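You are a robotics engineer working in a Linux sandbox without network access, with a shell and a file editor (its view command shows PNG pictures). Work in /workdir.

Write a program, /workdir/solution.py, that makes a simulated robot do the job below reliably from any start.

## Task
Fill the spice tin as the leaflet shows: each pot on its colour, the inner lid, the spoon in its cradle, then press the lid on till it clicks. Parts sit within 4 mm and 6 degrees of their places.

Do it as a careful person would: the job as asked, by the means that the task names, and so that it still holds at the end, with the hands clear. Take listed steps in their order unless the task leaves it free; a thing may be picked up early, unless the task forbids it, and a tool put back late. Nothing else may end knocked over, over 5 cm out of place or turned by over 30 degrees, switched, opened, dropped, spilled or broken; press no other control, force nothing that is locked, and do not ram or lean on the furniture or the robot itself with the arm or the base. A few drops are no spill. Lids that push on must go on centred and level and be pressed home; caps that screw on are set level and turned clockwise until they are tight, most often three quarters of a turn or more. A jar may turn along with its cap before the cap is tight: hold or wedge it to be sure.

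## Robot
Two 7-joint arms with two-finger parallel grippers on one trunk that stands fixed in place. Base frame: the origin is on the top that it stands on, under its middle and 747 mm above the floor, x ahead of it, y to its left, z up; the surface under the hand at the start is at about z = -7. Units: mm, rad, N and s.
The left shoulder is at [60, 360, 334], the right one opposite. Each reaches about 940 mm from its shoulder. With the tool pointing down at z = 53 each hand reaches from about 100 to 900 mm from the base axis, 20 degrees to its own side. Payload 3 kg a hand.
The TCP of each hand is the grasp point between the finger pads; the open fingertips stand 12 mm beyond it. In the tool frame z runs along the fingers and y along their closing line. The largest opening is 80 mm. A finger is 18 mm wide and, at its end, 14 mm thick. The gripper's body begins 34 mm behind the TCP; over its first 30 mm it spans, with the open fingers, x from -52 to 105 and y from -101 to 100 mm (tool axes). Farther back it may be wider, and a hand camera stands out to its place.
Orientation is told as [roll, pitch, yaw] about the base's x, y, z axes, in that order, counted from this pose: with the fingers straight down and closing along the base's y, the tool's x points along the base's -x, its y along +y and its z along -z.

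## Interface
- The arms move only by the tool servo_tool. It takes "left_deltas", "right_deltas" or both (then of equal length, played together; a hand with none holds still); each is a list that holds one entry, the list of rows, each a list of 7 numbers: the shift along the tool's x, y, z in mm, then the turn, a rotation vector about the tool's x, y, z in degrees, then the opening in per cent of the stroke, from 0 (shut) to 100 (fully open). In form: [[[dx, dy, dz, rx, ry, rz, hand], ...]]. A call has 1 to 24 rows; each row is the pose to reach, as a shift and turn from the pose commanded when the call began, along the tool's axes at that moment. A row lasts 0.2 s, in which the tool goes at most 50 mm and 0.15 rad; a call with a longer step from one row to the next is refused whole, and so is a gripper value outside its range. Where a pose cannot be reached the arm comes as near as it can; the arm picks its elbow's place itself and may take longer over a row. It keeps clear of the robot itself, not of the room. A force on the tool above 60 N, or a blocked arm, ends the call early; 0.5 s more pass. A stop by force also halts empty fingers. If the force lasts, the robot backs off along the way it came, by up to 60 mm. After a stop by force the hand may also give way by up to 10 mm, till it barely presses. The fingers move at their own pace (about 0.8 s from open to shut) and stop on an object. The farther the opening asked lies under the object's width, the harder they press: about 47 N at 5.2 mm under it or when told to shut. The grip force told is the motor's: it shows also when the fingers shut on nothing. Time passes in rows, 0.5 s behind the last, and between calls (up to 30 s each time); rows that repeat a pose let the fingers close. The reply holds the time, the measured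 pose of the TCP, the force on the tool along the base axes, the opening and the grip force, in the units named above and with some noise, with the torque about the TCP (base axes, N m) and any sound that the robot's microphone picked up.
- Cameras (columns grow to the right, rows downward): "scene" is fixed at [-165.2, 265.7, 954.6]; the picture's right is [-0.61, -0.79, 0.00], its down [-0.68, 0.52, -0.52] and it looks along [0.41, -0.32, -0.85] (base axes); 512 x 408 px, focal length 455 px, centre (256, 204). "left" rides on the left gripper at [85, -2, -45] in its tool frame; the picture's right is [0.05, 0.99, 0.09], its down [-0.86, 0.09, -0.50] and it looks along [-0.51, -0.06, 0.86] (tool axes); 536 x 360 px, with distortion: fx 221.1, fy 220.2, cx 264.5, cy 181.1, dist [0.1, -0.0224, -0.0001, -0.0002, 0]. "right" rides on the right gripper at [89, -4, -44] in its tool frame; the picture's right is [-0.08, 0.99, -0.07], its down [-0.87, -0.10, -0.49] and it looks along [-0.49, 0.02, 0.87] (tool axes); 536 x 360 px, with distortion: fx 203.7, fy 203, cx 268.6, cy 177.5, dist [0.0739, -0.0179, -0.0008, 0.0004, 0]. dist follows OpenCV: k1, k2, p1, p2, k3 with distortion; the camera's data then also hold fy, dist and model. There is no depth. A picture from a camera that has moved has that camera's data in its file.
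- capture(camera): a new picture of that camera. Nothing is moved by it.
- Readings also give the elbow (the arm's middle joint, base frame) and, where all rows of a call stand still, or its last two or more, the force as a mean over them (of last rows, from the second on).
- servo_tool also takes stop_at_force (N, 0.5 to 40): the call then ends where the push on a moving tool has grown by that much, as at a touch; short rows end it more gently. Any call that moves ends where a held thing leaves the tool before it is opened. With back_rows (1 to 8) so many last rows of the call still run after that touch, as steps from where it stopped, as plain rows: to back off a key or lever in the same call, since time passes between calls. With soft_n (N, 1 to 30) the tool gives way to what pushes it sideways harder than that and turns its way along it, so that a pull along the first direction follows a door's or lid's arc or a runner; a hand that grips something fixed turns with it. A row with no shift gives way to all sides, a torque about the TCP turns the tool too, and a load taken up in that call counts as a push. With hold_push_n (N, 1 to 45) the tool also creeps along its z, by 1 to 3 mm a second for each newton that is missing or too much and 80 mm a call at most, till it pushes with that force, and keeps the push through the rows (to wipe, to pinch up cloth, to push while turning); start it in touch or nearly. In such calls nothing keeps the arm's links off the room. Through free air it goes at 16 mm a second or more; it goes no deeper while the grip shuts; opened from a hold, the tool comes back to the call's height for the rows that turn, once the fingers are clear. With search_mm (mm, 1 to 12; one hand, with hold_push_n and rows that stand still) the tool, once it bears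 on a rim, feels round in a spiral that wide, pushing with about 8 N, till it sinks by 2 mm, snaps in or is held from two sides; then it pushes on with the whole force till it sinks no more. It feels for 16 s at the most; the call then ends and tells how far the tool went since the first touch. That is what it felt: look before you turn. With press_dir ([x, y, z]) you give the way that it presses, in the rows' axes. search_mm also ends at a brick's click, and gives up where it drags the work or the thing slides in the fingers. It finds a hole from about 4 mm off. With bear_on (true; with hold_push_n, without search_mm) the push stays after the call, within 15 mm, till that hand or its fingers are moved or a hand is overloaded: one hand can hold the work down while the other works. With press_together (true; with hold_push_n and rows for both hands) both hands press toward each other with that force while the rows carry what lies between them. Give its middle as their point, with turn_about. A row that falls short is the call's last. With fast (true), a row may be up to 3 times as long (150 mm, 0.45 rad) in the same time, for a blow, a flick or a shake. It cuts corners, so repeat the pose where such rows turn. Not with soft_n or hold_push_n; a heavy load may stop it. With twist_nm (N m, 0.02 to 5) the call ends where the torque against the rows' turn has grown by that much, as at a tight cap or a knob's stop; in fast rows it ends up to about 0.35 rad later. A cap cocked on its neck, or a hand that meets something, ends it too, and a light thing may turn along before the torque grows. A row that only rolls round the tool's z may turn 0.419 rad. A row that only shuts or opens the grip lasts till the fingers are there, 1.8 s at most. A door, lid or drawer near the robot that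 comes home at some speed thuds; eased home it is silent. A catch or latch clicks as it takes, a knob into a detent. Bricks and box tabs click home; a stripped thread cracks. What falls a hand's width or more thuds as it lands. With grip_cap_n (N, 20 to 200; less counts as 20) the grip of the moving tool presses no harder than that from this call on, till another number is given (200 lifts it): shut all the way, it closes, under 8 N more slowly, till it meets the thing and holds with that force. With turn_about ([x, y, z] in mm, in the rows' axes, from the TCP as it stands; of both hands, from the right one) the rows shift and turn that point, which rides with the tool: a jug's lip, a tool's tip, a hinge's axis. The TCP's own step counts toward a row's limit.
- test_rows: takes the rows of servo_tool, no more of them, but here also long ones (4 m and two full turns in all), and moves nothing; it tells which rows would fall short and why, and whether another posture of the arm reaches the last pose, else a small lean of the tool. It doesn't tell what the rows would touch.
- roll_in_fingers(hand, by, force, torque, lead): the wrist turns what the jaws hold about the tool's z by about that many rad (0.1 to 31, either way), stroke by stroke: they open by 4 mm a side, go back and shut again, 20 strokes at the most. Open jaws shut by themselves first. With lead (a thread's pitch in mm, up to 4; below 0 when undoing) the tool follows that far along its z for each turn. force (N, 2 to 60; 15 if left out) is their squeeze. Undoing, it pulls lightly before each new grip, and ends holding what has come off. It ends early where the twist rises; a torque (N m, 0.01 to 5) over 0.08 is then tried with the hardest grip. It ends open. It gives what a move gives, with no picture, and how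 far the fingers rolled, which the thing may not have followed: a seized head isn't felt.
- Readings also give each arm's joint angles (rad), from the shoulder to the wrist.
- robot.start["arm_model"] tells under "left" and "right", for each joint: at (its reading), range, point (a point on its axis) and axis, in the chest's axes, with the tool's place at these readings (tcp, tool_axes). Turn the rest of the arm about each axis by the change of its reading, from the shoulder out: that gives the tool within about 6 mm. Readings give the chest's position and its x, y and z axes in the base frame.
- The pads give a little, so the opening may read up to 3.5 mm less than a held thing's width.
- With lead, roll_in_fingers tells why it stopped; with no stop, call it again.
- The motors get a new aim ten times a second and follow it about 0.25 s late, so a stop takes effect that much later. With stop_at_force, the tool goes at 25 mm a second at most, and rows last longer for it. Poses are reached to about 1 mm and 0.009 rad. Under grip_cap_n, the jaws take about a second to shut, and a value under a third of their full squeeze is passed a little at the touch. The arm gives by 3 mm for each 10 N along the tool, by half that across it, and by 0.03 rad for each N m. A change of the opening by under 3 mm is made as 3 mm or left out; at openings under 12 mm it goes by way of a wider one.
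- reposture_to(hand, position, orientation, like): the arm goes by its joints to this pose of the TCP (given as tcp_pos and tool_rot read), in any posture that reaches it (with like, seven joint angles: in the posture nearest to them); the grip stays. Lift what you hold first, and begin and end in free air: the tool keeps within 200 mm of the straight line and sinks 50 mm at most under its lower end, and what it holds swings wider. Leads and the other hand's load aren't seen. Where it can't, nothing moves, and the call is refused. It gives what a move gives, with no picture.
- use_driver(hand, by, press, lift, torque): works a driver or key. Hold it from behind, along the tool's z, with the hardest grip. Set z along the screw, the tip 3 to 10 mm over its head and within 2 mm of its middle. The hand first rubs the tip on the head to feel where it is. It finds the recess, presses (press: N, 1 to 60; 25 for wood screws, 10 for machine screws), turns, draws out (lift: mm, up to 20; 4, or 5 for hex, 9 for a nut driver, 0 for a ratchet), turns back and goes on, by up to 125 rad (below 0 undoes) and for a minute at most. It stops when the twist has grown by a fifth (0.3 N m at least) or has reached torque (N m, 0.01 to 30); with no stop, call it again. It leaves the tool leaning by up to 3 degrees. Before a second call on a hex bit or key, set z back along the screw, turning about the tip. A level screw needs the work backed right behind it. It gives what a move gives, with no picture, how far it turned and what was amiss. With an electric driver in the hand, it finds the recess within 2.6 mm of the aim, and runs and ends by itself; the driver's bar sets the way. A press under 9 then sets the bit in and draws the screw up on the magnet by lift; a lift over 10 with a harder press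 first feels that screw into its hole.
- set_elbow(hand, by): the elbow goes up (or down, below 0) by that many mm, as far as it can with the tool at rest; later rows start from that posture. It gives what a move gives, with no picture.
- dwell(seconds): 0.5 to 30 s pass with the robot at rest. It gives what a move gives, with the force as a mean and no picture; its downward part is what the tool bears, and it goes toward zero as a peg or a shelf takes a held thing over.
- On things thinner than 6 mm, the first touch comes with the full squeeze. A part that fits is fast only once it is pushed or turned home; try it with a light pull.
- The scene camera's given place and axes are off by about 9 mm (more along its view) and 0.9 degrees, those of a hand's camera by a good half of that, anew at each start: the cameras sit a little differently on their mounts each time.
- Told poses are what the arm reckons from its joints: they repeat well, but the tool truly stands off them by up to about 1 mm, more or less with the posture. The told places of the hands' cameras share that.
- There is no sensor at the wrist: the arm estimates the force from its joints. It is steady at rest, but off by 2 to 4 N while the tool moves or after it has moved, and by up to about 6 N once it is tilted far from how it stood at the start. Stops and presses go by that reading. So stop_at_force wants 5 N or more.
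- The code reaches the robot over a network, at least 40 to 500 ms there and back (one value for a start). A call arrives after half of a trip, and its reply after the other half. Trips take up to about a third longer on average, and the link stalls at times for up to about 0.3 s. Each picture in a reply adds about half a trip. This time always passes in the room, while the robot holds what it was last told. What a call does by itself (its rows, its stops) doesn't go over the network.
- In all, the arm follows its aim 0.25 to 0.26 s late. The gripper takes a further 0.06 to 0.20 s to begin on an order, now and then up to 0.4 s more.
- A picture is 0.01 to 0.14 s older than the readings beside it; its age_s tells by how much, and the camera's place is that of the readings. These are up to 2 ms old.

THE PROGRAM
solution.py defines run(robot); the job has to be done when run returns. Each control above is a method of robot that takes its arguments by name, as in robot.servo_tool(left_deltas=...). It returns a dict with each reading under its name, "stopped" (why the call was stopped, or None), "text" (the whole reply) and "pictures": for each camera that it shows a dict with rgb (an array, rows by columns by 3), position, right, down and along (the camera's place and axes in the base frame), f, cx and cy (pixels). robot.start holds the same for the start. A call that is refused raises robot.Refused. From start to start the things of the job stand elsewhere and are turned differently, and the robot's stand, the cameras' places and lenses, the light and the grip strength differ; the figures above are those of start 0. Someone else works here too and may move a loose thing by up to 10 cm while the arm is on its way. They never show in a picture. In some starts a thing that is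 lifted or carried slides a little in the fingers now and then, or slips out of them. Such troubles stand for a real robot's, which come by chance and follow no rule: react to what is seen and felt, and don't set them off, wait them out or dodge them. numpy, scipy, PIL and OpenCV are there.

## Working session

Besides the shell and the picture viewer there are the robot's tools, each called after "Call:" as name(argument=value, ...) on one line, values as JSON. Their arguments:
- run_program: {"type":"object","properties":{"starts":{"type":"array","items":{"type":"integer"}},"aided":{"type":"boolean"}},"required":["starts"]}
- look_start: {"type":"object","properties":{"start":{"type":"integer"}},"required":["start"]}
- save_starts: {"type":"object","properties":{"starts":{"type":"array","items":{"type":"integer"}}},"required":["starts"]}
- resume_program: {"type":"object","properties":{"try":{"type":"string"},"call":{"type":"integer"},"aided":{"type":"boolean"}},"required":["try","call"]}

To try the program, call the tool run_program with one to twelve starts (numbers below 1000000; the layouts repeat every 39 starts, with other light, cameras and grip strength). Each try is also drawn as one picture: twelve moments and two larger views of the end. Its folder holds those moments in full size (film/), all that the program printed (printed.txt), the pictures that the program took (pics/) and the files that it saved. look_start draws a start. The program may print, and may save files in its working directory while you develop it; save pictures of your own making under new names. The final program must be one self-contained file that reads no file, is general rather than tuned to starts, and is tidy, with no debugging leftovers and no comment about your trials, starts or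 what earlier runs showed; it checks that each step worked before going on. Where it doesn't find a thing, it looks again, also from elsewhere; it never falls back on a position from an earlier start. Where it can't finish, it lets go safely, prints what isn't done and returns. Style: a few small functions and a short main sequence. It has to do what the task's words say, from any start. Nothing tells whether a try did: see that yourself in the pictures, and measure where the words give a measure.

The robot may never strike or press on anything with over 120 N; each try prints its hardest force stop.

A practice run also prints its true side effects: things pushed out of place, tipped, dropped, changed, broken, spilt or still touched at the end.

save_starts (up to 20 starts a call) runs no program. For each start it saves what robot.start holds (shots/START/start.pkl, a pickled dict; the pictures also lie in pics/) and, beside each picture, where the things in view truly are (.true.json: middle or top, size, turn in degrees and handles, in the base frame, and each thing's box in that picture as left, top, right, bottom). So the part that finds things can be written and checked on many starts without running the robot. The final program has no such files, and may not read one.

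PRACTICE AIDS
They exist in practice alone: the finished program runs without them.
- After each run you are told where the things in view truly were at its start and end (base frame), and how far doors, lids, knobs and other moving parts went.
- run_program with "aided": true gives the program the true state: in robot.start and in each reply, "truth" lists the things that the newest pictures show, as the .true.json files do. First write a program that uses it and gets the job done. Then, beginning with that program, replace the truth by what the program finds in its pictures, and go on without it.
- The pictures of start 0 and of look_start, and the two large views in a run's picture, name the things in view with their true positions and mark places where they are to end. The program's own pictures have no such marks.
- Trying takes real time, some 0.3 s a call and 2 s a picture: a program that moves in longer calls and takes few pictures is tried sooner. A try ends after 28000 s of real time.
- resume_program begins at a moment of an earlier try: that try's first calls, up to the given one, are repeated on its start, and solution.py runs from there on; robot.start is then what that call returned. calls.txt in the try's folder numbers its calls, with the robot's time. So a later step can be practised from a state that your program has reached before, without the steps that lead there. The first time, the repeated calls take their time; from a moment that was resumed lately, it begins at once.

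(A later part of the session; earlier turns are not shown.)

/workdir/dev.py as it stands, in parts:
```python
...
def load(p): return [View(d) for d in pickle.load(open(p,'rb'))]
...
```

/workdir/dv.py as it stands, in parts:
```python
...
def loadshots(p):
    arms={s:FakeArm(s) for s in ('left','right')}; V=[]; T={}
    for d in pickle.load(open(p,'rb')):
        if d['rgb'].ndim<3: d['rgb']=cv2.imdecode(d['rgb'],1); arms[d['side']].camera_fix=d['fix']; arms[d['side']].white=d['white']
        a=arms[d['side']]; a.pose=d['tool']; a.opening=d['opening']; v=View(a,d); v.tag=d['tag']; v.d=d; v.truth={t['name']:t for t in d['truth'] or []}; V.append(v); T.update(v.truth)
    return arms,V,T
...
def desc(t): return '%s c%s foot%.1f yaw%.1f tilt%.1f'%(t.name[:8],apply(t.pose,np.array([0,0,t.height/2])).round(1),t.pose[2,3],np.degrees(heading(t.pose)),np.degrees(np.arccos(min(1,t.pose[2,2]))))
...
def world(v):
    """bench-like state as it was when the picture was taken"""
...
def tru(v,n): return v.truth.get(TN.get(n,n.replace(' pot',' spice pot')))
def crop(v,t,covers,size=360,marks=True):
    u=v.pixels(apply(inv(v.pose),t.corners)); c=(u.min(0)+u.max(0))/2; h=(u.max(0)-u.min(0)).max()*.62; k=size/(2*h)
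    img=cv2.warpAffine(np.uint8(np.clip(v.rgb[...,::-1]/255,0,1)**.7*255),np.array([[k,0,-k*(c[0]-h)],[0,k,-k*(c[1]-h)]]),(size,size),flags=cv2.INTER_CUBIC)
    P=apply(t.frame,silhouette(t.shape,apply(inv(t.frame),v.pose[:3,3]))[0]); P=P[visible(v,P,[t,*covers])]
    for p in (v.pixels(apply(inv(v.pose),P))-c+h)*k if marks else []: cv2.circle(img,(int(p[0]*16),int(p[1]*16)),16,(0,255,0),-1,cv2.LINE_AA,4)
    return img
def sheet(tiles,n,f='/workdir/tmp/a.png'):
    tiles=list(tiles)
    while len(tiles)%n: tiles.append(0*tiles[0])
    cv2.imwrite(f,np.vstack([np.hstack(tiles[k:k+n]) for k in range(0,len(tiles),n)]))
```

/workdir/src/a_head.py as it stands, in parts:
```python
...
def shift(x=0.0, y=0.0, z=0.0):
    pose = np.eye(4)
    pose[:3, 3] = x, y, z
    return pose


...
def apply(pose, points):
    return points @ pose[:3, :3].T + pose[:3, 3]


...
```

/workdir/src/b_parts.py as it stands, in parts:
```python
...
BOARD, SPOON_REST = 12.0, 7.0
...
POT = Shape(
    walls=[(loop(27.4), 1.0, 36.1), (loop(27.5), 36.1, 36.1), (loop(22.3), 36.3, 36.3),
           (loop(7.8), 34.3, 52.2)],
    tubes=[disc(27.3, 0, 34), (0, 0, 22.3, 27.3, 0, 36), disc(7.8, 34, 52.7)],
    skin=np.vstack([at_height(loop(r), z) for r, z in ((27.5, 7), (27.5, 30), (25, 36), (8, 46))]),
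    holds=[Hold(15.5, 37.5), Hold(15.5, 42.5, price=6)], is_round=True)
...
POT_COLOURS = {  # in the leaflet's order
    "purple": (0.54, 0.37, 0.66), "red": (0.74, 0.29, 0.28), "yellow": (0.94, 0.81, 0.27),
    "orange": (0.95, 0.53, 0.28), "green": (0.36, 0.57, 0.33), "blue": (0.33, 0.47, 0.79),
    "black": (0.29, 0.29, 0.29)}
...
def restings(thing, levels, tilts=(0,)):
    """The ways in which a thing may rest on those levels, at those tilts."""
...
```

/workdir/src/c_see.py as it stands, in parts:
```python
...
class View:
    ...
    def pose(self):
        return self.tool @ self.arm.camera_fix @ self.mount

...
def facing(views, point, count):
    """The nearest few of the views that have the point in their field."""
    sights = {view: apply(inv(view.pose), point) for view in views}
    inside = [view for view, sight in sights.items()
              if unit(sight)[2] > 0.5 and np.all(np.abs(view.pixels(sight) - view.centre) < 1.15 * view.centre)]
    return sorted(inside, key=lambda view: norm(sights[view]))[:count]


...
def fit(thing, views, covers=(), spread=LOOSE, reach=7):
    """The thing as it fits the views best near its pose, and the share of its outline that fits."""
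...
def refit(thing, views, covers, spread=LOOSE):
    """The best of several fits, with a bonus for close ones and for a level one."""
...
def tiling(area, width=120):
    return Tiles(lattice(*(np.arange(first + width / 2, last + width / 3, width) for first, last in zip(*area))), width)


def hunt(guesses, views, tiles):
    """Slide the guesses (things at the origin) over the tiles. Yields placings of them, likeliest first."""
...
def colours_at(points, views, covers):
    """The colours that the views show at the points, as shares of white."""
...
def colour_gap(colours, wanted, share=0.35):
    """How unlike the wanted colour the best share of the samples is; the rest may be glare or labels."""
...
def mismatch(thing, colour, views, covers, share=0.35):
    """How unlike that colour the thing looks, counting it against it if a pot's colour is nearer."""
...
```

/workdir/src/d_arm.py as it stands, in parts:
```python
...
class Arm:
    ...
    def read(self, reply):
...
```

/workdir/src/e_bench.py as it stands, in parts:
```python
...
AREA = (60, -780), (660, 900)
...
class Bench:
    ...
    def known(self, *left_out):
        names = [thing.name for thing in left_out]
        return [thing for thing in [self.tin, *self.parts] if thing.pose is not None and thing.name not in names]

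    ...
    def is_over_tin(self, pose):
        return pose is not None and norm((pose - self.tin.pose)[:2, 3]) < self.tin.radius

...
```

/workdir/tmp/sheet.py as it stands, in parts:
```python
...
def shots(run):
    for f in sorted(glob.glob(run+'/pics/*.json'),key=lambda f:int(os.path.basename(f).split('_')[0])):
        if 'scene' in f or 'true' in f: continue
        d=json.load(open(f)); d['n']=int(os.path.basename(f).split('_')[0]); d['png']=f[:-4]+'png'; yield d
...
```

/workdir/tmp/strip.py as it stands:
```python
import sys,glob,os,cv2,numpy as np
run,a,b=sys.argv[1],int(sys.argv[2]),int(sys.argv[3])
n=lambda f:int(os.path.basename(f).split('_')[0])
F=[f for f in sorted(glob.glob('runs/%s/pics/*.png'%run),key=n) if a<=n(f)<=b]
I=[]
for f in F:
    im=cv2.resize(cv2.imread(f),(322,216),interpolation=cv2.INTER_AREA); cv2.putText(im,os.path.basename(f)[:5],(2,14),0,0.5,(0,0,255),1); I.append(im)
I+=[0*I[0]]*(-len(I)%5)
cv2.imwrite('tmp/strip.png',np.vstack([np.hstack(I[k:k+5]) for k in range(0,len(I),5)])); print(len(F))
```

```bash
cd /workdir && ./lg.py 036 | cut -c1-900; cat tmp/p1.py; cat tmp/s4.py
```

```text
== 036_start1025
 s0.995/sc0.86 s0.995/sc0.87 | 101 pur: L | 173 red: L | 216 yel: L | 258 ora: L | 298 gre: L | 341 blu: L JAM6.2 JAM7.0 JAM8.2 | 416 bla: L | 472 inn: L =1.9/0.5 | 517 spo: left STOPOVER spo [427.9 144.2 8.7] c27 {#64 spoon ok sc0.44 mm0.20 e0.4 dt0} L dz2.4 =2.0/0.7
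636 lid: R (heard: snap) END 713.0 cpu 88.3
== 036_start1029
 s1.014/sc0.86 s1.015/sc0.86 [black pot MISSING TRUE [400.0, 716.0, 25.0] tilt 0] | 80 pur: L | 145 red: L | 178 yel: L | 215 ora: L | 250 gre: L | 285 blu: L | 322 bla: <SEEK #54 T black e1377 tilt137/0> !!361.3 black pot is out of reach!! !!392.7 right arm finds no way!! !!394.1 right arm finds no way!! !!395.6 right arm finds no way!! !!397.0 right arm finds no way!! !!398.5 right arm finds no way!! !!399.9 right arm finds no way!! !!401.4 right arm finds no way!! !!402.8 right arm finds no way!! !!404.3 right arm finds no way!! !!404.3 black pot is not in place (right arm finds no way)!! END 405.7 cpu 96.7
import sys; sys.path.insert(0,'/workdir/tmp')
from t4 import *
def fromrun(run,i):
    d=pickle.load(open(run+'/shots.pkl','rb'))[i]; b=mkbench(0); v=type('V',(),dict(d=d,arm=FakeArm('left')))(); w=world(v)
    b.tin,b.parts,b.seated,b.layout,b.T=w.tin,w.parts,w.seated,w.layout,w.T; return b
if __name__=='__main__':
  for run,i in (('runs/030_start124',72),('runs/030_start121',60)):
    b=fromrun(run,i); p=b.T['spoon']; print(desc(p),desc(b.tin)); takes,leaves,op,wd,pr=grips(p)
    for a in b.arms:
        tools=p.pose@takes; st=a.strain(np.linspace(tools,b.above(tools),3)); rows=[]
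        for r,c in np.argwhere(np.isfinite(st).any(0)):
            t=tools[r,c]; gaps={}
            for th in b.known(p)+[TRUNK]:
                g=min(th.distance(apply(t,hand_points(op[r],6)-(0,0,k))).min() for k in (0,18,40))
                if g<8: gaps[th.name]=round(float(g),1)
            rows.append((min(gaps.values(),default=9),a.side,p.shape.holds[r//len(LEANS)][2:4],int(np.degrees(LEANS[r%len(LEANS)]).round()),int(c),st[:,r,c].round(0).tolist(),gaps))
        for x in sorted(rows,key=lambda x:-x[0])[:7]: print('  ',*x[1:])
"""replay the near searches of some runs"""
import sys; sys.path.insert(0,'/workdir')
from dv import *
k=0
for run in sorted(sum((glob.glob('runs/%s*'%a) for a in sys.argv[2:]),[])):
    L=re.findall(r'SEEK #(\d+) (\w+) (.*?) c\[.*ERR \[([^]]*)\]',open(run+'/log.txt').read())
    if not L: continue
    k+=1
    if k%2!=int(sys.argv[1]): continue
    arms,V,T=loadshots(run+'/shots.pkl'); out=run[5:]; last=None
    for i,ok,n,e in L:
        i=int(i); skip=last=='False'; last=ok
        if skip: continue
        b=world(V[i]); p=b.T[n]; t=[x for x in (tru(v,n) for v in V[i-3:i+1]) if x]
        if not t: continue
        s=p.middle[:2]; t0=time.process_time(); r=seek(b,p,V[i-3:i+1],(s-180,s+180),0.27)
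        out+=' | %s %s%.0f>%s%.0f t%d %.0fs'%(n[:3],ok[0],np.abs(np.array(e.split(),float)).max(),'FT'[int(r)],np.abs(p.middle-t[-1]['centre']).max(),t[-1]['tilt'],time.process_time()-t0)
    print(out,flush=True)
```

```bash
cd /workdir && cat dv.py; cat tmp/par.sh; grep -n "SEEK" runs/036_start1029/log.txt; ls runs | sed 's/_.*//' | uniq -c | tr '\n' ' '; ls tmp/*.py | tr '\n' ' '
```

```text
"""offline helpers built on the real source"""
import pickle,time,glob,json,sys,os
for f in sorted(glob.glob('/workdir/src/[a-h]_*.py')): exec(compile(open(f).read(),f,'exec'))
np.set_printoptions(precision=2,suppress=True,linewidth=200)
class FakeArm:
    def __init__(s,side): s.side=side; s.camera_fix=np.eye(4); s.white=np.full(3,170.)
def loadshots(p):
    arms={s:FakeArm(s) for s in ('left','right')}; V=[]; T={}
    for d in pickle.load(open(p,'rb')):
        if d['rgb'].ndim<3: d['rgb']=cv2.imdecode(d['rgb'],1); arms[d['side']].camera_fix=d['fix']; arms[d['side']].white=d['white']
        a=arms[d['side']]; a.pose=d['tool']; a.opening=d['opening']; v=View(a,d); v.tag=d['tag']; v.d=d; v.truth={t['name']:t for t in d['truth'] or []}; V.append(v); T.update(v.truth)
    return arms,V,T
def draw(v,things,k=2,covers=()):
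    img=cv2.resize(np.uint8(v.rgb[...,::-1]),None,fx=k,fy=k,interpolation=cv2.INTER_CUBIC)
    for t in things:
        P=apply(t.frame,silhouette(t.shape,apply(inv(t.frame),v.pose[:3,3]))[0]); P=P[visible(v,P,[t,*covers])]
        for u in (v.pixels(apply(inv(v.pose),P))+.5)*k-.5: cv2.circle(img,(int(u[0]*16),int(u[1]*16)),12,(0,255,0),-1,cv2.LINE_AA,4)
    return img
def desc(t): return '%s c%s foot%.1f yaw%.1f tilt%.1f'%(t.name[:8],apply(t.pose,np.array([0,0,t.height/2])).round(1),t.pose[2,3],np.degrees(heading(t.pose)),np.degrees(np.arccos(min(1,t.pose[2,2]))))
SH={'tin':TIN,'inner lid':INNER_LID,'spoon':SPOON,'lid':LID}
TN={'tin':'steel spice tin','lid':'spice tin lid','inner lid':'flat inner lid','spoon':'brass spice spoon'}
def world(v):
    """bench-like state as it was when the picture was taken"""
    d=v.d; v.arm.camera_fix=d['fix']; v.arm.white=d['white']
    b=Bench.__new__(Bench); W=dict(zip('purple orange yellow red green black blue'.split(),WELLS))
    col={'tin':None,'inner lid':POT_COLOURS['black'],'spoon':BRASS,'lid':WALNUT}; st={'tin':None,'inner lid':shift(z=LEDGE),'spoon':CRADLE,'lid':shift(z=LID_SEAT)}
    for c in W: col[c+' pot']=POT_COLOURS[c]; st[c+' pot']=shift(*W[c],FLOOR)
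    b.T={n:Thing(n,SH.get(n,POT),d['scale'],p,col[n],st[n]) for n,p in d['things'].items()}
    b.tin=b.T['tin']; b.parts=[t for n,t in b.T.items() if n!='tin']; b.seated=[b.T[n] for n in d['seated']]; b.layout=d['layout']
    b.arm=v.arm; v.arm.look=lambda:v; v.arm.load=None; b.dead_ends=[]
    return b
def tru(v,n): return v.truth.get(TN.get(n,n.replace(' pot',' spice pot')))
def crop(v,t,covers,size=360,marks=True):
    u=v.pixels(apply(inv(v.pose),t.corners)); c=(u.min(0)+u.max(0))/2; h=(u.max(0)-u.min(0)).max()*.62; k=size/(2*h)
    img=cv2.warpAffine(np.uint8(np.clip(v.rgb[...,::-1]/255,0,1)**.7*255),np.array([[k,0,-k*(c[0]-h)],[0,k,-k*(c[1]-h)]]),(size,size),flags=cv2.INTER_CUBIC)
    P=apply(t.frame,silhouette(t.shape,apply(inv(t.frame),v.pose[:3,3]))[0]); P=P[visible(v,P,[t,*covers])]
    for p in (v.pixels(apply(inv(v.pose),P))-c+h)*k if marks else []: cv2.circle(img,(int(p[0]*16),int(p[1]*16)),16,(0,255,0),-1,cv2.LINE_AA,4)
    return img
def sheet(tiles,n,f='/workdir/tmp/a.png'):
    tiles=list(tiles)
    while len(tiles)%n: tiles.append(0*tiles[0])
    cv2.imwrite(f,np.vstack([np.hstack(tiles[k:k+n]) for k in range(0,len(tiles),n)]))
#!/bin/bash
cd /workdir; export OMP_NUM_THREADS=1; f=$1; shift
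python3 $f 0 "$@" > tmp/o0.txt 2>&1 & python3 $f 1 "$@" > tmp/o1.txt 2>&1; wait; cat tmp/o0.txt tmp/o1.txt
211: 361.3   SEEK #54 True black pot c[ 242.2 -661.2   24.7] yaw12.1 tilt137.5 ERR [ -157.8 -1377.2    -0.3] ttilt 0 (25.4s)
      1 002       1 004       1 005       3 006       1 007       1 008       1 009       2 010       3 011       1 012       3 013       3 014       3 015       1 016       3 017       2 018       2 019       2 020      10 021       1 023      12 024       1 025       1 026      10 027      10 028      12 029      12 030       1 031       8 032      12 033      12 034      12 035       2 036 tmp/c1.py tmp/c2.py tmp/c3.py tmp/e1.py tmp/e2.py tmp/e3.py tmp/e30.py tmp/e31.py tmp/e32.py tmp/e33.py tmp/e34.py tmp/e35.py tmp/e36.py tmp/e4.py tmp/e40.py tmp/e41.py tmp/elb.py tmp/elb2.py tmp/exp_spoon.py tmp/fin.py tmp/h1.py tmp/h2.py tmp/h3.py tmp/h4.py tmp/h5.py tmp/h6.py tmp/h7.py tmp/leaf.py tmp/mkx.py tmp/mkx5.py tmp/p1.py tmp/p2.py tmp/reg.py tmp/s1.py tmp/s2.py tmp/s3.py tmp/s4.py tmp/s5.py tmp/sheet.py tmp/solution_033.py tmp/solution_035.py tmp/strip.py tmp/sv.py tmp/t1.py tmp/t10.py tmp/t11.py tmp/t12.py tmp/t13.py tmp/t14.py tmp/t15.py tmp/t16.py tmp/t17.py tmp/t18.py tmp/t19.py tmp/t2.py tmp/t20.py tmp/t21.py tmp/t3.py tmp/t4.py tmp/t5.py tmp/t6.py tmp/t7.py tmp/t8.py tmp/t9.py tmp/u1.py tmp/u2.py tmp/u3.py tmp/u4.py tmp/u5.py tmp/u6.py tmp/u7.py tmp/u8.py tmp/u9.py tmp/x1.py tmp/x2.py tmp/x3.py tmp/x4.py tmp/x5.py tmp/x_ped.py 
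```

```bash
cd /workdir && cat > tmp/v1.py <<'EOF'
import sys; sys.path.insert(0,'/workdir')
from dv import *
arms,V,T=loadshots('runs/036_start1029/shots.pkl')
n0=next(i for i,v in enumerate(V) if len(v.d['things'])>3); print(n0)
tiles=[]
for vs,at in ((V[:n0],V[n0]),(V[45:55],V[54])):
    b=world(at); p=b.T['black pot']; c=T['black spice pot']['centre']; t=p.at(shift(*c)@shift(z=-p.height/2)); known=b.known(p)
    print('views',[(V.index(v),int(norm(v.pose[:3,3]-c))) for v in facing(vs,t.middle,5)])
    one,sc=refit(t,vs,known); print(desc(one),sc,'gap',mismatch(one,p.colour,vs,known))
    for v in facing(vs,t.middle,4):
        tiles.append(crop(v,one,known,300)); col=colours_at(apply(one.frame,POT.skin),[v],[one]); print('  ',np.quantile(col,[.2,.5,.8],axis=0).round(2).tolist() if len(col) else None,{k:round(float(colour_gap(col,x)),2) for k,x in POT_COLOURS.items()},v.arm.white)
    g=restings(p,b.layout[2,3]+np.array([2,-BOARD]))
    H=list(itertools.islice(hunt(g,vs,tiling(AREA)),200)); print('rank',[(k,round(float(mismatch(h,p.colour,vs,known)),2)) for k,h in enumerate(H) if norm(h.middle-c)<20])
sheet(tiles,4)
EOF
python3 tmp/v1.py
```

```text
15
views [(11, 383), (10, 418), (9, 532), (7, 532), (6, 535)]
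black po c[398.9 715.6  25. ] foot-1.7 yaw0.3 tilt0.0 0.7045352171627752 gap 0.6139953860303815
   [[0.42, 0.32, 0.26], [0.5, 0.4, 0.34], [0.62, 0.52, 0.44]] {'purple': 1.01, 'red': 0.4, 'yellow': 0.49, 'orange': 0.3, 'green': 0.91, 'blue': 1.36, 'black': 0.52} [136.08 129.7  118.91]
   [[0.42, 0.31, 0.23], [0.52, 0.41, 0.36], [0.66, 0.58, 0.51]] {'purple': 0.94, 'red': 0.44, 'yellow': 0.51, 'orange': 0.37, 'green': 0.9, 'blue': 1.27, 'black': 0.45} [136.08 129.7  118.91]
   [[0.26, 0.19, 0.12], [0.39, 0.33, 0.28], [0.52, 0.38, 0.33]] {'purple': 1.03, 'red': 0.44, 'yellow': 0.56, 'orange': 0.41, 'green': 0.88, 'blue': 1.36, 'black': 0.49} [136.08 129.7  118.91]
   None {'purple': 1.0, 'red': 1.0, 'yellow': 1.0, 'orange': 1.0, 'green': 1.0, 'blue': 1.0, 'black': 1.0} [143.89 150.23 139.23]
rank [(2, 0.52), (8, 0.64)]
views [(51, 382), (50, 420), (49, 532), (46, 578)]
black po c[399.1 715.7  25.1] foot-1.7 yaw0.1 tilt0.0 0.6893888372772684 gap 0.6200246560995495
   [[0.42, 0.34, 0.27], [0.53, 0.42, 0.34], [0.63, 0.52, 0.45]] {'purple': 1.0, 'red': 0.39, 'yellow': 0.49, 'orange': 0.29, 'green': 0.93, 'blue': 1.35, 'black': 0.51} [136.08 129.7  118.91]
   [[0.42, 0.31, 0.24], [0.5, 0.4, 0.35], [0.66, 0.56, 0.5]] {'purple': 0.96, 'red': 0.43, 'yellow': 0.51, 'orange': 0.37, 'green': 0.89, 'blue': 1.27, 'black': 0.45} [136.08 129.7  118.91]
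   None {'purple': 1.0, 'red': 1.0, 'yellow': 1.0, 'orange': 1.0, 'green': 1.0, 'blue': 1.0, 'black': 1.0} [136.08 129.7  118.91]
   [[0.22, 0.14, 0.07], [0.28, 0.21, 0.14], [0.47, 0.35, 0.29]] {'purple': 1.12, 'red': 0.5, 'yellow': 0.57, 'orange': 0.48, 'green': 0.92, 'blue': 1.43, 'black': 0.54} [136.08 129.7  118.91]
rank [(3, 0.81), (4, 0.61)]
```

View /workdir/tmp/a.png

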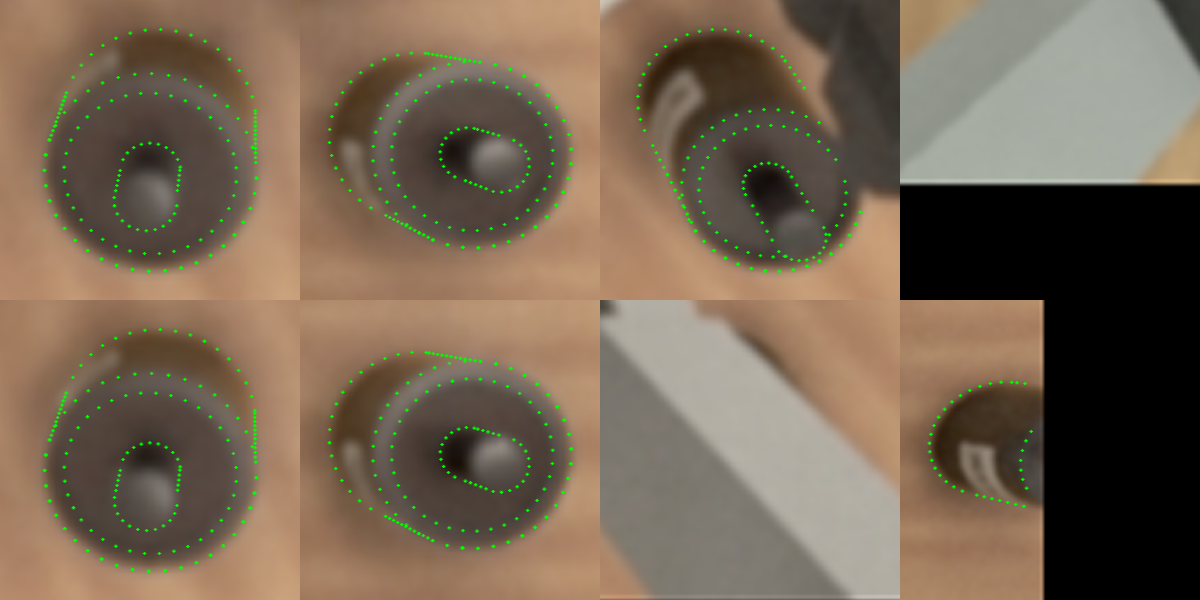

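```bash
cd /workdir && cat > tmp/v2.py <<'EOF'
"""collect colour samples of true pots: in the survey and in the single tracking pictures"""
import sys; sys.path.insert(0,'/workdir')
from dv import *
runs=sorted(sum((glob.glob('runs/%s_*'%a) for a in '024 027 028 029 030 032 036'.split()),[]))[int(sys.argv[1])::2]
D=[]
for run in runs:
    try: arms,V,T=loadshots(run+'/shots.pkl')
    except Exception as e: continue
    n0=next((i for i,v in enumerate(V) if len(v.d['things'])>3),None)
    if n0 is None: continue
    b=world(V[n0])
    for c in POT_COLOURS:
        p=b.T[c+' pot']; t=[tru(v,p.name) for v in V[:n0] if tru(v,p.name)]
        if not t: continue
        if p.pose is None: p.pose=shift(*t[0]['centre'])@shift(z=-p.height/2)
        if norm(p.middle-t[0]['centre'])>6: continue
        known=b.known(p)
        D.append((run[5:],'survey',c,colours_at(apply(p.frame,POT.skin),facing(V[:n0],p.middle,4),[p,*known]),fit(p,V[:n0],known,reach=3)[1]))
    for i,sc,c,e in re.findall(r'track #(\d+) ok sc(\S+) mm\S+ (\w+) pot c.*ERR \[([^]]*)\]',open(run+'/log.txt').read()):
        i=int(i)
        if i+1>=len(V) or np.abs(np.array(e.split(),float)).max()>4: continue
        b=world(V[i+1]); p=b.T[c+' pot']; t=tru(V[i],p.name)
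        if not t or t['tilt']>3: continue
        p.pose=shift(*t['centre'])@shift(z=-p.height/2); world(V[i])
        D.append((run[5:],'in' if b.is_over_tin(p.pose) else 'track',c,colours_at(apply(p.frame,POT.skin),[V[i]],[p,*b.known(p)]),float(sc)))
pickle.dump(D,open('tmp/col%s.pkl'%sys.argv[1],'wb')); print(len(D))
EOF
tmp/par.sh tmp/v2.py; sed -n '/PUT blue/,/PUT black/p' runs/036_start1025/log.txt | cut -c1-190 | head -40
```

```text
1128
1153
 341.6 PUT blue pot
 341.6   seated? False [331.3   0. ] (0.0s)
 341.6   move left (0.3s)
 347.6      servo l [331.7 202.8 151. ] rot [  -0.  -10. -160.] F [-1.1 -2.5  0.2] w 31.0 q [ 0.3 -0.3  0.2  2.9  0.3  0.7 -2.5] head pan, tilt: [-0.511, 1.049]
 347.6   track #42 ok sc0.80 mm0.13 blue pot c[330.6 203.3  34.9] yaw6.2 tilt0.0 ERR [-0.4  0.3 -1.1] ttilt 0 (0.1s)
 351.3      servo l [330.3 203.6 149.9] rot [   0.  -10. -158.] F [-0.1 -2.2  0.4] w 31.0 q [ 0.3 -0.3  0.2  2.9  0.3  0.7 -2.5] head pan, tilt: [-0.511, 1.049]
 354.8      servo l [335.  205.8  90.6] rot [   0.  -10. -159.] F [-0.1 -2.5  0.5] w 31.0 q [ 0.3 -0.   0.2  2.9  0.4  0.4 -2.6] head pan, tilt: [-0.511, 1.049]
 354.8   track #43 ok sc0.76 mm0.21 blue pot c[330.6 203.2  34.9] yaw7.8 tilt0.0 ERR [-0.4  0.2 -1.1] ttilt 0 (0.1s)
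 358.1      servo l [330.7 202.7  59.4] rot [   0.  -10. -157.] F [-0.6 -1.1  0.7] w 31.0 q [ 0.3  0.1  0.2  2.9  0.4  0.3 -2.6] head pan, tilt: [-0.511, 1.049]
 360.1      servo l [330.9 203.1  59.5] rot [   0.  -10. -157.] F [ 0.  -2.3  0.5] w 14.8 q [ 0.3  0.1  0.2  2.9  0.4  0.3 -2.6] head pan, tilt: [-0.511, 1.049]
 361.5      servo l [330.9 203.3  71.1] rot [   0.  -10. -157.] F [ 0.1 -3.2 -1.5] w 14.8 q [ 0.3  0.   0.2  2.9  0.4  0.3 -2.6] head pan, tilt: [-0.511, 1.049]
 363.6      servo l [330.1 202.9 150.3] rot [   0.  -10. -157.] F [-0.4 -1.1 -1.2] w 14.8 q [ 0.3 -0.3  0.2  2.9  0.3  0.7 -2.5] head pan, tilt: [-0.511, 1.049]
 368.3      servo l [ 260.1 -120.2  148.5] rot [  -0.  -10. -153.] F [ 0.9 -1.  -1.1] w 14.8 q [ 0.7  0.2  0.5  2.3  0.1  0.6 -1.6] head pan, tilt: [-0.511, 1.049]
 368.3   track #44 ok sc0.81 mm0.25 tin c[316.3 -91.1  45.5] yaw-92.4 tilt0.0 ERR [ 0.3 -0.1 -0.5] dyaw 0.6 ttilt 0 (0.4s)
 368.3   track held #44 ok sc0.71 mm-1.00 blue pot c[ 259.5 -120.1  124.1] yaw-93.0 tilt0.5 ERR [-0.5 -0.1  0.1] ttilt 0 (0.0s)
 373.1      servo l [ 260.6 -119.6   80.3] rot [   0.  -10. -153.] F [ 0.7 -1.8 -0.4] w 14.8 q [ 0.7  0.4  0.4  2.3  0.   0.4 -1.6] head pan, tilt: [-0.511, 1.049]
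 375.1      servo l [ 260.9 -120.9   71.3] rot [  -0.   -9. -153.] F [ 0.2 -1.9 -0.6] w 14.8 q [ 0.7  0.4  0.4  2.3 -0.   0.4 -1.6] head pan, tilt: [-0.511, 1.049]
 376.8      servo l [ 260.8 -120.6   69.4] rot [  -0.   -9. -153.] F [ 0.9 -1.3  0.6] w 14.8 q [ 0.7  0.4  0.4  2.3 -0.   0.4 -1.6] head pan, tilt: [-0.511, 1.049] | stopped in row 4 (left h
 376.8   lower JAM dz 6.2 (0.1s)
 379.3      servo l [ 260.2 -120.2  151.1] rot [  -0.   -9. -153.] F [-0.7 -2.1 -1.6] w 14.8 q [ 0.6  0.2  0.5  2.3  0.1  0.6 -1.6] head pan, tilt: [-0.511, 1.049]
 379.3   track #45 ok sc0.79 mm0.25 tin c[316.3 -91.2  45.5] yaw-92.4 tilt0.0 ERR [ 0.3 -0.2 -0.5] dyaw 0.6 ttilt 0 (0.4s)
 379.3   track held #45 ok sc0.77 mm-1.00 blue pot c[ 260.1 -120.2  126.7] yaw-93.3 tilt0.2 ERR [-0.9 -0.2 -0.3] ttilt 1 (0.0s)
 384.1      servo l [ 260.7 -120.5   80.1] rot [   0.   -9. -153.] F [ 0.9 -2.3 -1. ] w 14.8 q [ 0.7  0.4  0.4  2.3 -0.   0.4 -1.5] head pan, tilt: [-0.511, 1.049]
 386.3      servo l [ 260.9 -120.    70.6] rot [  -0.   -9. -153.] F [-0.3 -2.7 -0.4] w 14.8 q [ 0.7  0.4  0.4  2.3 -0.   0.4 -1.5] head pan, tilt: [-0.511, 1.049]
 387.8      servo l [ 260.4 -121.    70.3] rot [   1.   -9. -153.] F [-0.2 -1.8  0.9] w 14.8 q [ 0.7  0.4  0.4  2.3 -0.   0.4 -1.5] head pan, tilt: [-0.511, 1.049] | stopped in row 3 (left h
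 387.8   lower JAM dz 7.0 (0.1s)
 390.4      servo l [ 260.6 -120.9  150. ] rot [   1.   -9. -153.] F [ 0.5 -0.8 -0.4] w 14.8 q [ 0.6  0.2  0.5  2.3  0.1  0.6 -1.6] head pan, tilt: [-0.511, 1.049]
 390.4   track #46 ok sc0.78 mm0.25 tin c[316.3 -91.4  45.5] yaw-92.4 tilt0.0 ERR [ 0.3 -0.4 -0.5] dyaw 0.6 ttilt 0 (0.4s)
 390.4   track held #46 ok sc0.75 mm-1.00 blue pot c[ 260.5 -121.1  125.9] yaw-93.6 tilt0.6 ERR [-0.5 -0.1 -0.1] ttilt 1 (0.0s)
 395.3      servo l [ 261.8 -120.9   79.7] rot [   0.   -9. -153.] F [ 0.1 -1.9 -0.6] w 14.8 q [ 0.7  0.4  0.5  2.3 -0.1  0.4 -1.5] head pan, tilt: [-0.511, 1.049]
 397.5      servo l [ 262.4 -120.3   71.2] rot [  -0.   -9. -153.] F [-0.8 -2.7  0.4] w 14.8 q [ 0.7  0.4  0.4  2.3 -0.1  0.4 -1.5] head pan, tilt: [-0.511, 1.049]
 398.9      servo l [ 262.4 -120.6   71.1] rot [   0.   -9. -153.] F [-0.1 -2.1  0.2] w 14.8 q [ 0.7  0.4  0.4  2.3 -0.1  0.4 -1.5] head pan, tilt: [-0.511, 1.049] | stopped in row 3 (left h
 398.9   lower JAM dz 8.2 (0.1s)
 401.3      servo l [ 263.3 -120.6  150.3] rot [   0.   -9. -153.] F [-0.2 -1.7 -0.1] w 14.8 q [ 0.6  0.2  0.5  2.3  0.1  0.6 -1.6] head pan, tilt: [-0.511, 1.049]
 401.3   track #47 ok sc0.78 mm0.25 tin c[316.4 -91.1  45.5] yaw-92.4 tilt0.0 ERR [-0.6 -0.1 -0.5] dyaw 0.6 ttilt 0 (0.4s)
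 401.3   track held #47 ok sc0.75 mm-1.00 blue pot c[ 263.  -120.5  125.9] yaw-93.9 tilt0.0 ERR [-1.  -0.5 -0.1] ttilt 1 (0.0s)
 406.3      servo l [ 258.5 -121.2   80.3] rot [   0.   -9. -153.] F [-0.5 -1.6 -0.6] w 14.8 q [ 0.7  0.4  0.5  2.3 -0.1  0.4 -1.5] head pan, tilt: [-0.511, 1.049]
 408.2      servo l [ 258.8 -119.5   70.7] rot [   0.   -9. -153.] F [ 1.2 -1.6 -0.8] w 14.8 q [ 0.7  0.4  0.5  2.3 -0.1  0.4 -1.5] head pan, tilt: [-0.511, 1.049]
 410.6      servo l [ 259.2 -120.4   63.9] rot [   0.   -9. -153.] F [ 1.4 -1.6  1. ] w 14.8 q [ 0.7  0.5  0.4  2.3 -0.1  0.4 -1.5] head pan, tilt: [-0.511, 1.049] | stopped in row 7 (left h
 410.6   lower ok dz 0.7 (0.1s)
```

```bash
cd /workdir && cat > tmp/v3.py <<'EOF'
import sys; sys.path.insert(0,'/workdir')
from dv import *
D=pickle.load(open('tmp/col0.pkl','rb'))+pickle.load(open('tmp/col1.pkl','rb')); D=[d for d in D if len(d[3])>=5]
def ev(label,cols,soft=0.17,wl=0.45):
    def traits(rgb):
        grey=np.mean(rgb,axis=-1,keepdims=True); hue=(rgb-grey)/np.hypot(norm(rgb-grey,axis=-1,keepdims=True),soft)
        return np.concatenate([hue,wl*np.log(grey+0.15)],axis=-1)
    names=list(cols); G=np.array([[np.quantile(norm(traits(d[3])-traits(np.array(w)),axis=1),0.35) for w in cols.values()] for d in D]); M=2*G-G.min(1,keepdims=True)
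    own=np.array([names.index(d[2]) for d in D]); kind=np.array([d[1] for d in D]); print(label)
    for k in ('survey','track','in'):
        s=''
        for j,n in enumerate(names):
            m=M[(own==j)&(kind==k),j]; w=M[(own!=j)&(kind==k),j]
            s+=' %s %.2f/%.2f/%.2f|%.2f'%(n[:3],np.median(m),np.quantile(m,.95),m.max(),w.min())
        print('  %-6s'%k,s)
    return M,own
if __name__=='__main__':
    M,own=ev('now (median/95%/max of right colour | least of wrong colours)',POT_COLOURS)
    m=M[np.arange(len(D)),own]
    for i in np.argsort(-m)[:14]: print(D[i][0],D[i][1],D[i][2],'%.2f sc%.2f'%(m[i],D[i][4]),np.median(D[i][3],0),len(D[i][3]))
    for c in POT_COLOURS: print(c,np.median([np.median(d[3],0) for d in D if d[2]==c and d[1]!='in'],0))
    for blk in ((0.32,0.30,0.28),(0.35,0.31,0.29),(0.38,0.34,0.31)): ev(str(blk),dict(POT_COLOURS,black=blk))
EOF
python3 tmp/v3.py
```

```text
now (median/95%/max of right colour | least of wrong colours)
  survey  pur 0.14/0.24/0.31|0.82 red 0.12/0.19/0.23|0.28 yel 0.09/0.15/0.20|0.46 ora 0.11/0.17/0.20|0.33 gre 0.15/0.28/0.35|1.10 blu 0.14/0.24/0.31|1.08 bla 0.16/0.29/0.63|0.56
  track   pur 0.18/0.31/0.47|0.73 red 0.15/0.23/0.26|0.18 yel 0.13/0.25/0.29|0.59 ora 0.13/0.23/0.31|0.40 gre 0.18/0.32/0.39|1.32 blu 0.15/0.29/0.36|1.06 bla 0.15/0.24/0.26|0.29
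  in      pur 0.18/0.28/0.34|0.76 red 0.21/0.30/0.40|0.18 yel 0.20/0.30/0.35|0.68 ora 0.17/0.25/0.34|0.39 gre 0.30/0.45/0.53|1.28 blu 0.24/0.38/0.51|0.89 bla 0.14/0.22/0.32|0.30
036_start1029 survey black 0.63 sc0.70 [0.51 0.42 0.35] 281
028_start0 in green 0.53 sc0.71 [0.16 0.21 0.16] 91
032_start175 in blue 0.51 sc0.70 [0.17 0.2  0.28] 92
027_start22 in blue 0.50 sc0.71 [0.14 0.19 0.27] 91
030_start107 track purple 0.47 sc0.75 [0.2  0.13 0.26] 86
024_start31 in green 0.47 sc0.62 [0.17 0.24 0.14] 76
030_start107 in green 0.46 sc0.60 [0.26 0.33 0.23] 70
024_start38 in green 0.46 sc0.73 [0.17 0.24 0.16] 92
032_start175 in green 0.45 sc0.55 [0.16 0.23 0.14] 92
030_start102 in green 0.45 sc0.56 [0.23 0.31 0.23] 93
024_start34 in green 0.45 sc0.55 [0.25 0.31 0.23] 92
028_start38 in green 0.45 sc0.76 [0.17 0.25 0.16] 92
030_start121 in green 0.44 sc0.82 [0.19 0.26 0.18] 88
024_start28 in green 0.44 sc0.78 [0.21 0.26 0.18] 87
purple [0.45 0.3  0.54]
red [0.66 0.25 0.23]
yellow [0.76 0.63 0.19]
orange [0.79 0.44 0.21]
green [0.31 0.49 0.28]
blue [0.31 0.39 0.63]
black [0.24 0.22 0.21]
(0.32, 0.3, 0.28)
  survey  pur 0.14/0.24/0.31|0.82 red 0.12/0.19/0.23|0.28 yel 0.09/0.15/0.20|0.58 ora 0.11/0.17/0.20|0.33 gre 0.15/0.28/0.35|1.15 blu 0.14/0.24/0.31|1.08 bla 0.17/0.23/0.33|0.58
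  track   pur 0.18/0.31/0.43|0.73 red 0.15/0.23/0.26|0.18 yel 0.13/0.25/0.29|0.65 ora 0.13/0.23/0.31|0.40 gre 0.18/0.32/0.39|1.23 blu 0.15/0.29/0.36|1.05 bla 0.20/0.27/0.28|0.43
  in      pur 0.18/0.28/0.34|0.76 red 0.21/0.30/0.40|0.18 yel 0.20/0.30/0.35|0.68 ora 0.17/0.25/0.34|0.39 gre 0.30/0.42/0.48|1.26 blu 0.24/0.37/0.44|0.89 bla 0.22/0.29/0.35|0.32
(0.35, 0.31, 0.29)
  survey  pur 0.14/0.24/0.31|0.82 red 0.12/0.19/0.23|0.28 yel 0.09/0.15/0.20|0.59 ora 0.11/0.17/0.20|0.37 gre 0.15/0.28/0.35|1.11 blu 0.14/0.24/0.31|1.08 bla 0.22/0.27/0.30|0.62
  track   pur 0.18/0.31/0.43|0.73 red 0.15/0.23/0.26|0.18 yel 0.13/0.25/0.29|0.61 ora 0.13/0.23/0.31|0.40 gre 0.18/0.32/0.39|1.17 blu 0.15/0.29/0.36|1.05 bla 0.26/0.31/0.34|0.52
  in      pur 0.18/0.28/0.34|0.76 red 0.21/0.30/0.40|0.18 yel 0.20/0.30/0.35|0.68 ora 0.17/0.25/0.34|0.39 gre 0.30/0.40/0.43|1.21 blu 0.24/0.37/0.44|0.89 bla 0.29/0.35/0.40|0.36
(0.38, 0.34, 0.31)
  survey  pur 0.14/0.24/0.31|0.82 red 0.12/0.19/0.23|0.28 yel 0.09/0.15/0.20|0.59 ora 0.11/0.17/0.20|0.37 gre 0.15/0.28/0.35|1.12 blu 0.14/0.24/0.31|1.08 bla 0.24/0.30/0.33|0.54
  track   pur 0.18/0.31/0.43|0.73 red 0.15/0.23/0.26|0.18 yel 0.13/0.25/0.29|0.58 ora 0.13/0.23/0.31|0.40 gre 0.18/0.32/0.39|1.14 blu 0.15/0.29/0.36|1.05 bla 0.30/0.34/0.37|0.51
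  in      pur 0.18/0.28/0.34|0.76 red 0.21/0.30/0.40|0.18 yel 0.20/0.30/0.35|0.68 ora 0.17/0.25/0.34|0.39 gre 0.30/0.40/0.43|1.19 blu 0.24/0.37/0.44|0.89 bla 0.33/0.39/0.44|0.36
```

```bash
cd /workdir && python3 tmp/strip.py 035_start1025 168 232; sed -n 160,215p runs/035_start1025/calls.txt | awk '{printf "%s:%s:%s ", $1,$2,substr($4,1,4)}'; echo; grep -v "s test_rows$\|s servo_tool$\|s capture$\|s reposture_to$" runs/035_start1025/calls.txt;  sed -n '/PUT green/,/PUT blue/p' runs/036_start1025/log.txt | cut -c1-140 | head -40
```

```text
14
160:296.3:serv 161:297.6:serv 162:297.9:capt 163:298.5:test 164:300.0:serv 165:300.4:capt 166:302.0:test 167:302.4:test 168:306.3:serv 169:306.7:capt 170:307.5:test 171:308.0:test 172:310.1:serv 173:313.9:serv 174:314.3:capt 175:317.9:serv 176:319.2:serv 177:319.9:capt 178:320.5:test 179:322.2:serv 180:322.6:capt 181:323.2:test 182:325.3:serv 183:325.8:capt 184:326.3:test 185:329.6:serv 186:330.1:capt 187:330.7:test 188:336.4:serv 189:338.5:serv 190:338.9:capt 191:340.9:test 192:341.4:test 193:346.1:serv 194:346.4:capt 195:347.1:test 196:347.5:test 197:349.7:serv 198:353.5:serv 199:353.9:capt 200:357.0:serv 201:358.9:serv 202:360.2:serv 203:360.6:test 204:362.6:serv 205:363.0:test 206:367.3:serv 207:367.7:capt 208:372.1:serv 209:374.2:serv 210:376.5:serv 211:378.3:serv 212:379.6:serv 213:380.1:capt 214:380.7:test 215:382.2:serv 
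 298.4 PUT green pot
 298.4   seated? False [329.4   0. ] (0.0s)
 298.4   move left (0.2s)
 304.9      servo l [333.8 300.5 151.3] rot [  0.  20. -48.] F [-0.6 -2.3 -0.1] w 29.9 q [ 0.1 -0.3  0.2  2.9 -0.1  0.8 -0.4] head pan, tilt
 304.9   track #37 ok sc0.82 mm0.13 green pot c[333.9 299.7  22.9] yaw10.4 tilt0.0 ERR [-0.1 -0.3 -1.1] ttilt 0 (0.1s)
 308.8      servo l [334.7 299.  151. ] rot [  0.  21. -49.] F [-0.1 -1.8  0.1] w 29.9 q [ 0.1 -0.3  0.2  2.9 -0.2  0.8 -0.4] head pan, tilt
 312.6      servo l [340.5 291.6  77.9] rot [ -0.  20. -50.] F [-0.7 -2.7  0.3] w 29.9 q [ 0.   0.   0.3  2.9 -0.3  0.6 -0.3] head pan, tilt
 312.6   track #38 ok sc0.83 mm0.14 green pot c[333.7 299.7  22.9] yaw5.6 tilt0.0 ERR [-0.3 -0.3 -1.1] ttilt 0 (0.1s)
 316.4      servo l [334.1 299.1  48.6] rot [  0.  20. -54.] F [ 0.9 -2.5  0. ] w 29.9 q [ 0.   0.1  0.2  2.9 -0.6  0.5 -0.2] head pan, tilt
 318.2      servo l [334.1 299.1  48.4] rot [  0.  20. -54.] F [ 0.9 -2.4  0.5] w 14.8 q [ 0.   0.1  0.2  2.9 -0.6  0.5 -0.2] head pan, tilt
 319.5      servo l [333.7 299.2  60.4] rot [  0.  20. -54.] F [-0.4 -2.7 -1.6] w 14.8 q [ 0.   0.1  0.2  2.9 -0.5  0.5 -0.2] head pan, tilt
 322.0      servo l [333.6 298.9 150.6] rot [  0.  20. -54.] F [ 0.  -2.4 -0.9] w 14.8 q [ 0.1 -0.3  0.2  2.9 -0.2  0.8 -0.5] head pan, tilt
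 326.9      servo l [320.3 -28.4 149.1] rot [ -0.  20. -78.] F [-1.3 -1.  -0.9] w 14.8 q [ 0.5  0.3  0.6  2.2 -0.3  1.  -0.1] head pan, tilt
 326.9   track #39 ok sc0.75 mm0.25 tin c[316.6 -91.   45.5] yaw-92.7 tilt0.0 ERR [ 0.6  0.  -0.5] dyaw 0.3 ttilt 0 (0.4s)
 326.9   track held #39 ok sc0.72 mm-1.00 green pot c[320.1 -27.6 124.9] yaw-92.6 tilt0.2 ERR [ 0.1 -0.6 -1.1] ttilt 1 (0.0s)
 331.7      servo l [319.5 -28.2  80. ] rot [  0.  20. -78.] F [-0.8 -3.1 -0.9] w 14.8 q [ 0.5  0.4  0.5  2.2 -0.4  0.9 -0. ] head pan, tilt
 333.6      servo l [320.1 -28.8  71.9] rot [ -1.  20. -78.] F [-1.4 -1.9  0.6] w 14.8 q [ 0.5  0.4  0.5  2.2 -0.4  0.9 -0. ] head pan, tilt
 335.9      servo l [319.6 -29.5  63.8] rot [  0.  20. -77.] F [-0.6 -1.5  2.1] w 14.8 q [ 0.5  0.5  0.5  2.2 -0.4  0.9 -0. ] head pan, tilt
 335.9   lower ok dz 0.8 (0.1s)
 337.6      servo l [319.6 -29.5  63.8] rot [  0.  20. -77.] F [-0.4 -2.1  1.5] w 23.8 q [ 0.5  0.5  0.5  2.2 -0.4  0.9 -0. ] head pan, tilt
 339.1      servo l [320.8 -37.4  87.5] rot [  0.  20. -77.] F [-0.6 -1.3  0.8] w 23.8 q [ 0.5  0.4  0.5  2.2 -0.4  0.9 -0. ] head pan, tilt
 341.6      servo l [321.1 -37.7 149.5] rot [  0.  20. -77.] F [ 0.1 -2.5 -0.3] w 23.8 q [ 0.5  0.3  0.5  2.2 -0.3  1.  -0.1] head pan, tilt
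 341.6   track #41 ok sc0.66 mm0.21 green pot c[319.4 -28.4  38.8] yaw-93.6 tilt0.0 ERR [ 0.4 -0.4 -1.2] ttilt 0 (0.1s)
 341.6   seated? True [0.4 0. ] (0.0s)
 341.6   track #41 ok sc0.77 mm0.25 tin c[316.6 -91.2  45.5] yaw-92.6 tilt0.0 ERR [ 0.6 -0.2 -0.5] dyaw 0.4 ttilt 0 (0.7s)
 341.6   seated? True [0.2 0. ] (0.0s)
 341.6 PUT blue pot
```

View /workdir/tmp/strip.png

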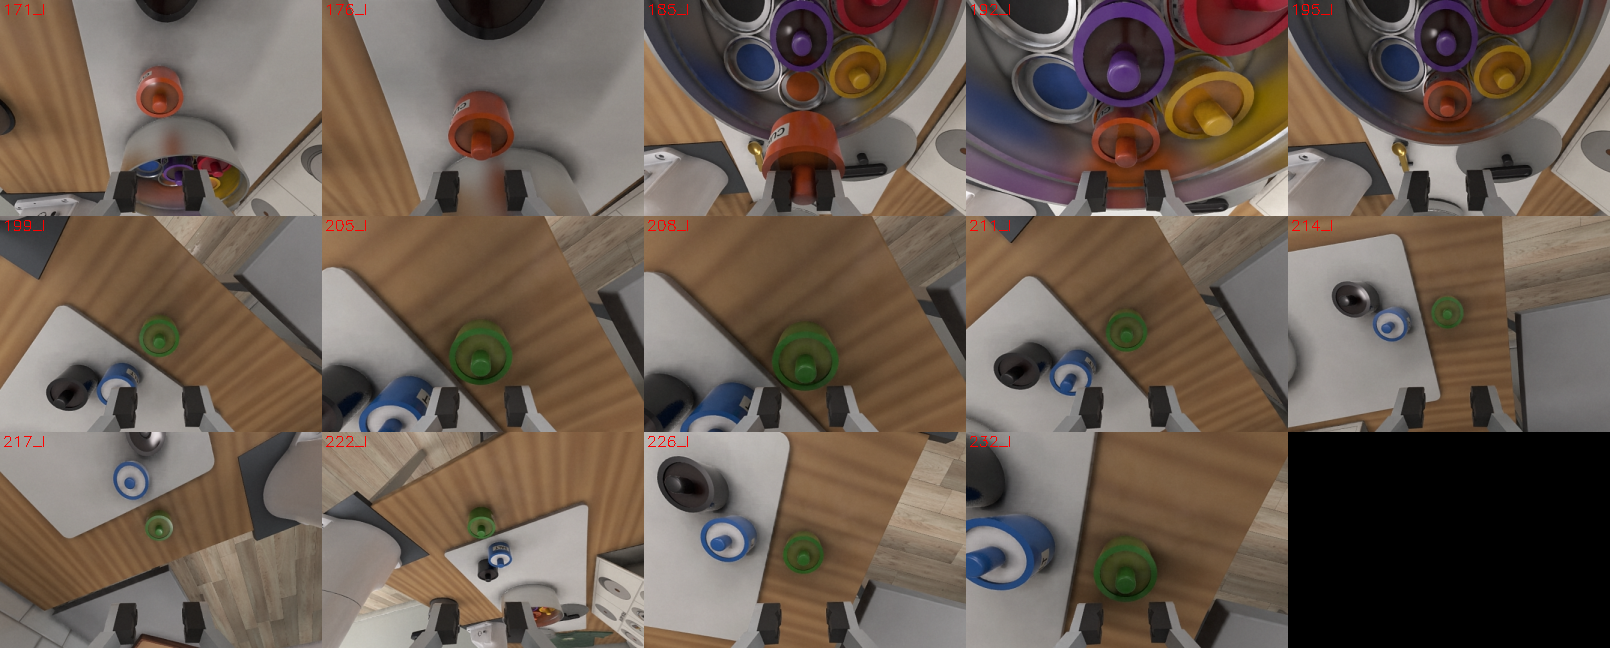

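```bash
cd /workdir && cat > solution.py <<'EOF'
def run(robot):
    print("\n".join(l for l in robot.start["text"].split("\n") if not l.startswith(("right", "chest")))[:900])
    print(robot.start["arm_model"]["left"]["range"] if "arm_model" in robot.start else "")
    for k in range(4):
        r = robot.servo_tool(left_deltas=[[[0, 0, 0.5, 0, 0, 0, 37.4], [0, 0, 1, 0, 0, 0, 37.4], [0, 0, 1, 0, 0, 0, 37.4], [0, 0, 1, 0, 0, 0, 37.4]]])
        print(r["left_tcp_pos"], r["left_force"], r["left_torque"], r["stopped"])
EOF
```

```text
(no output)
```

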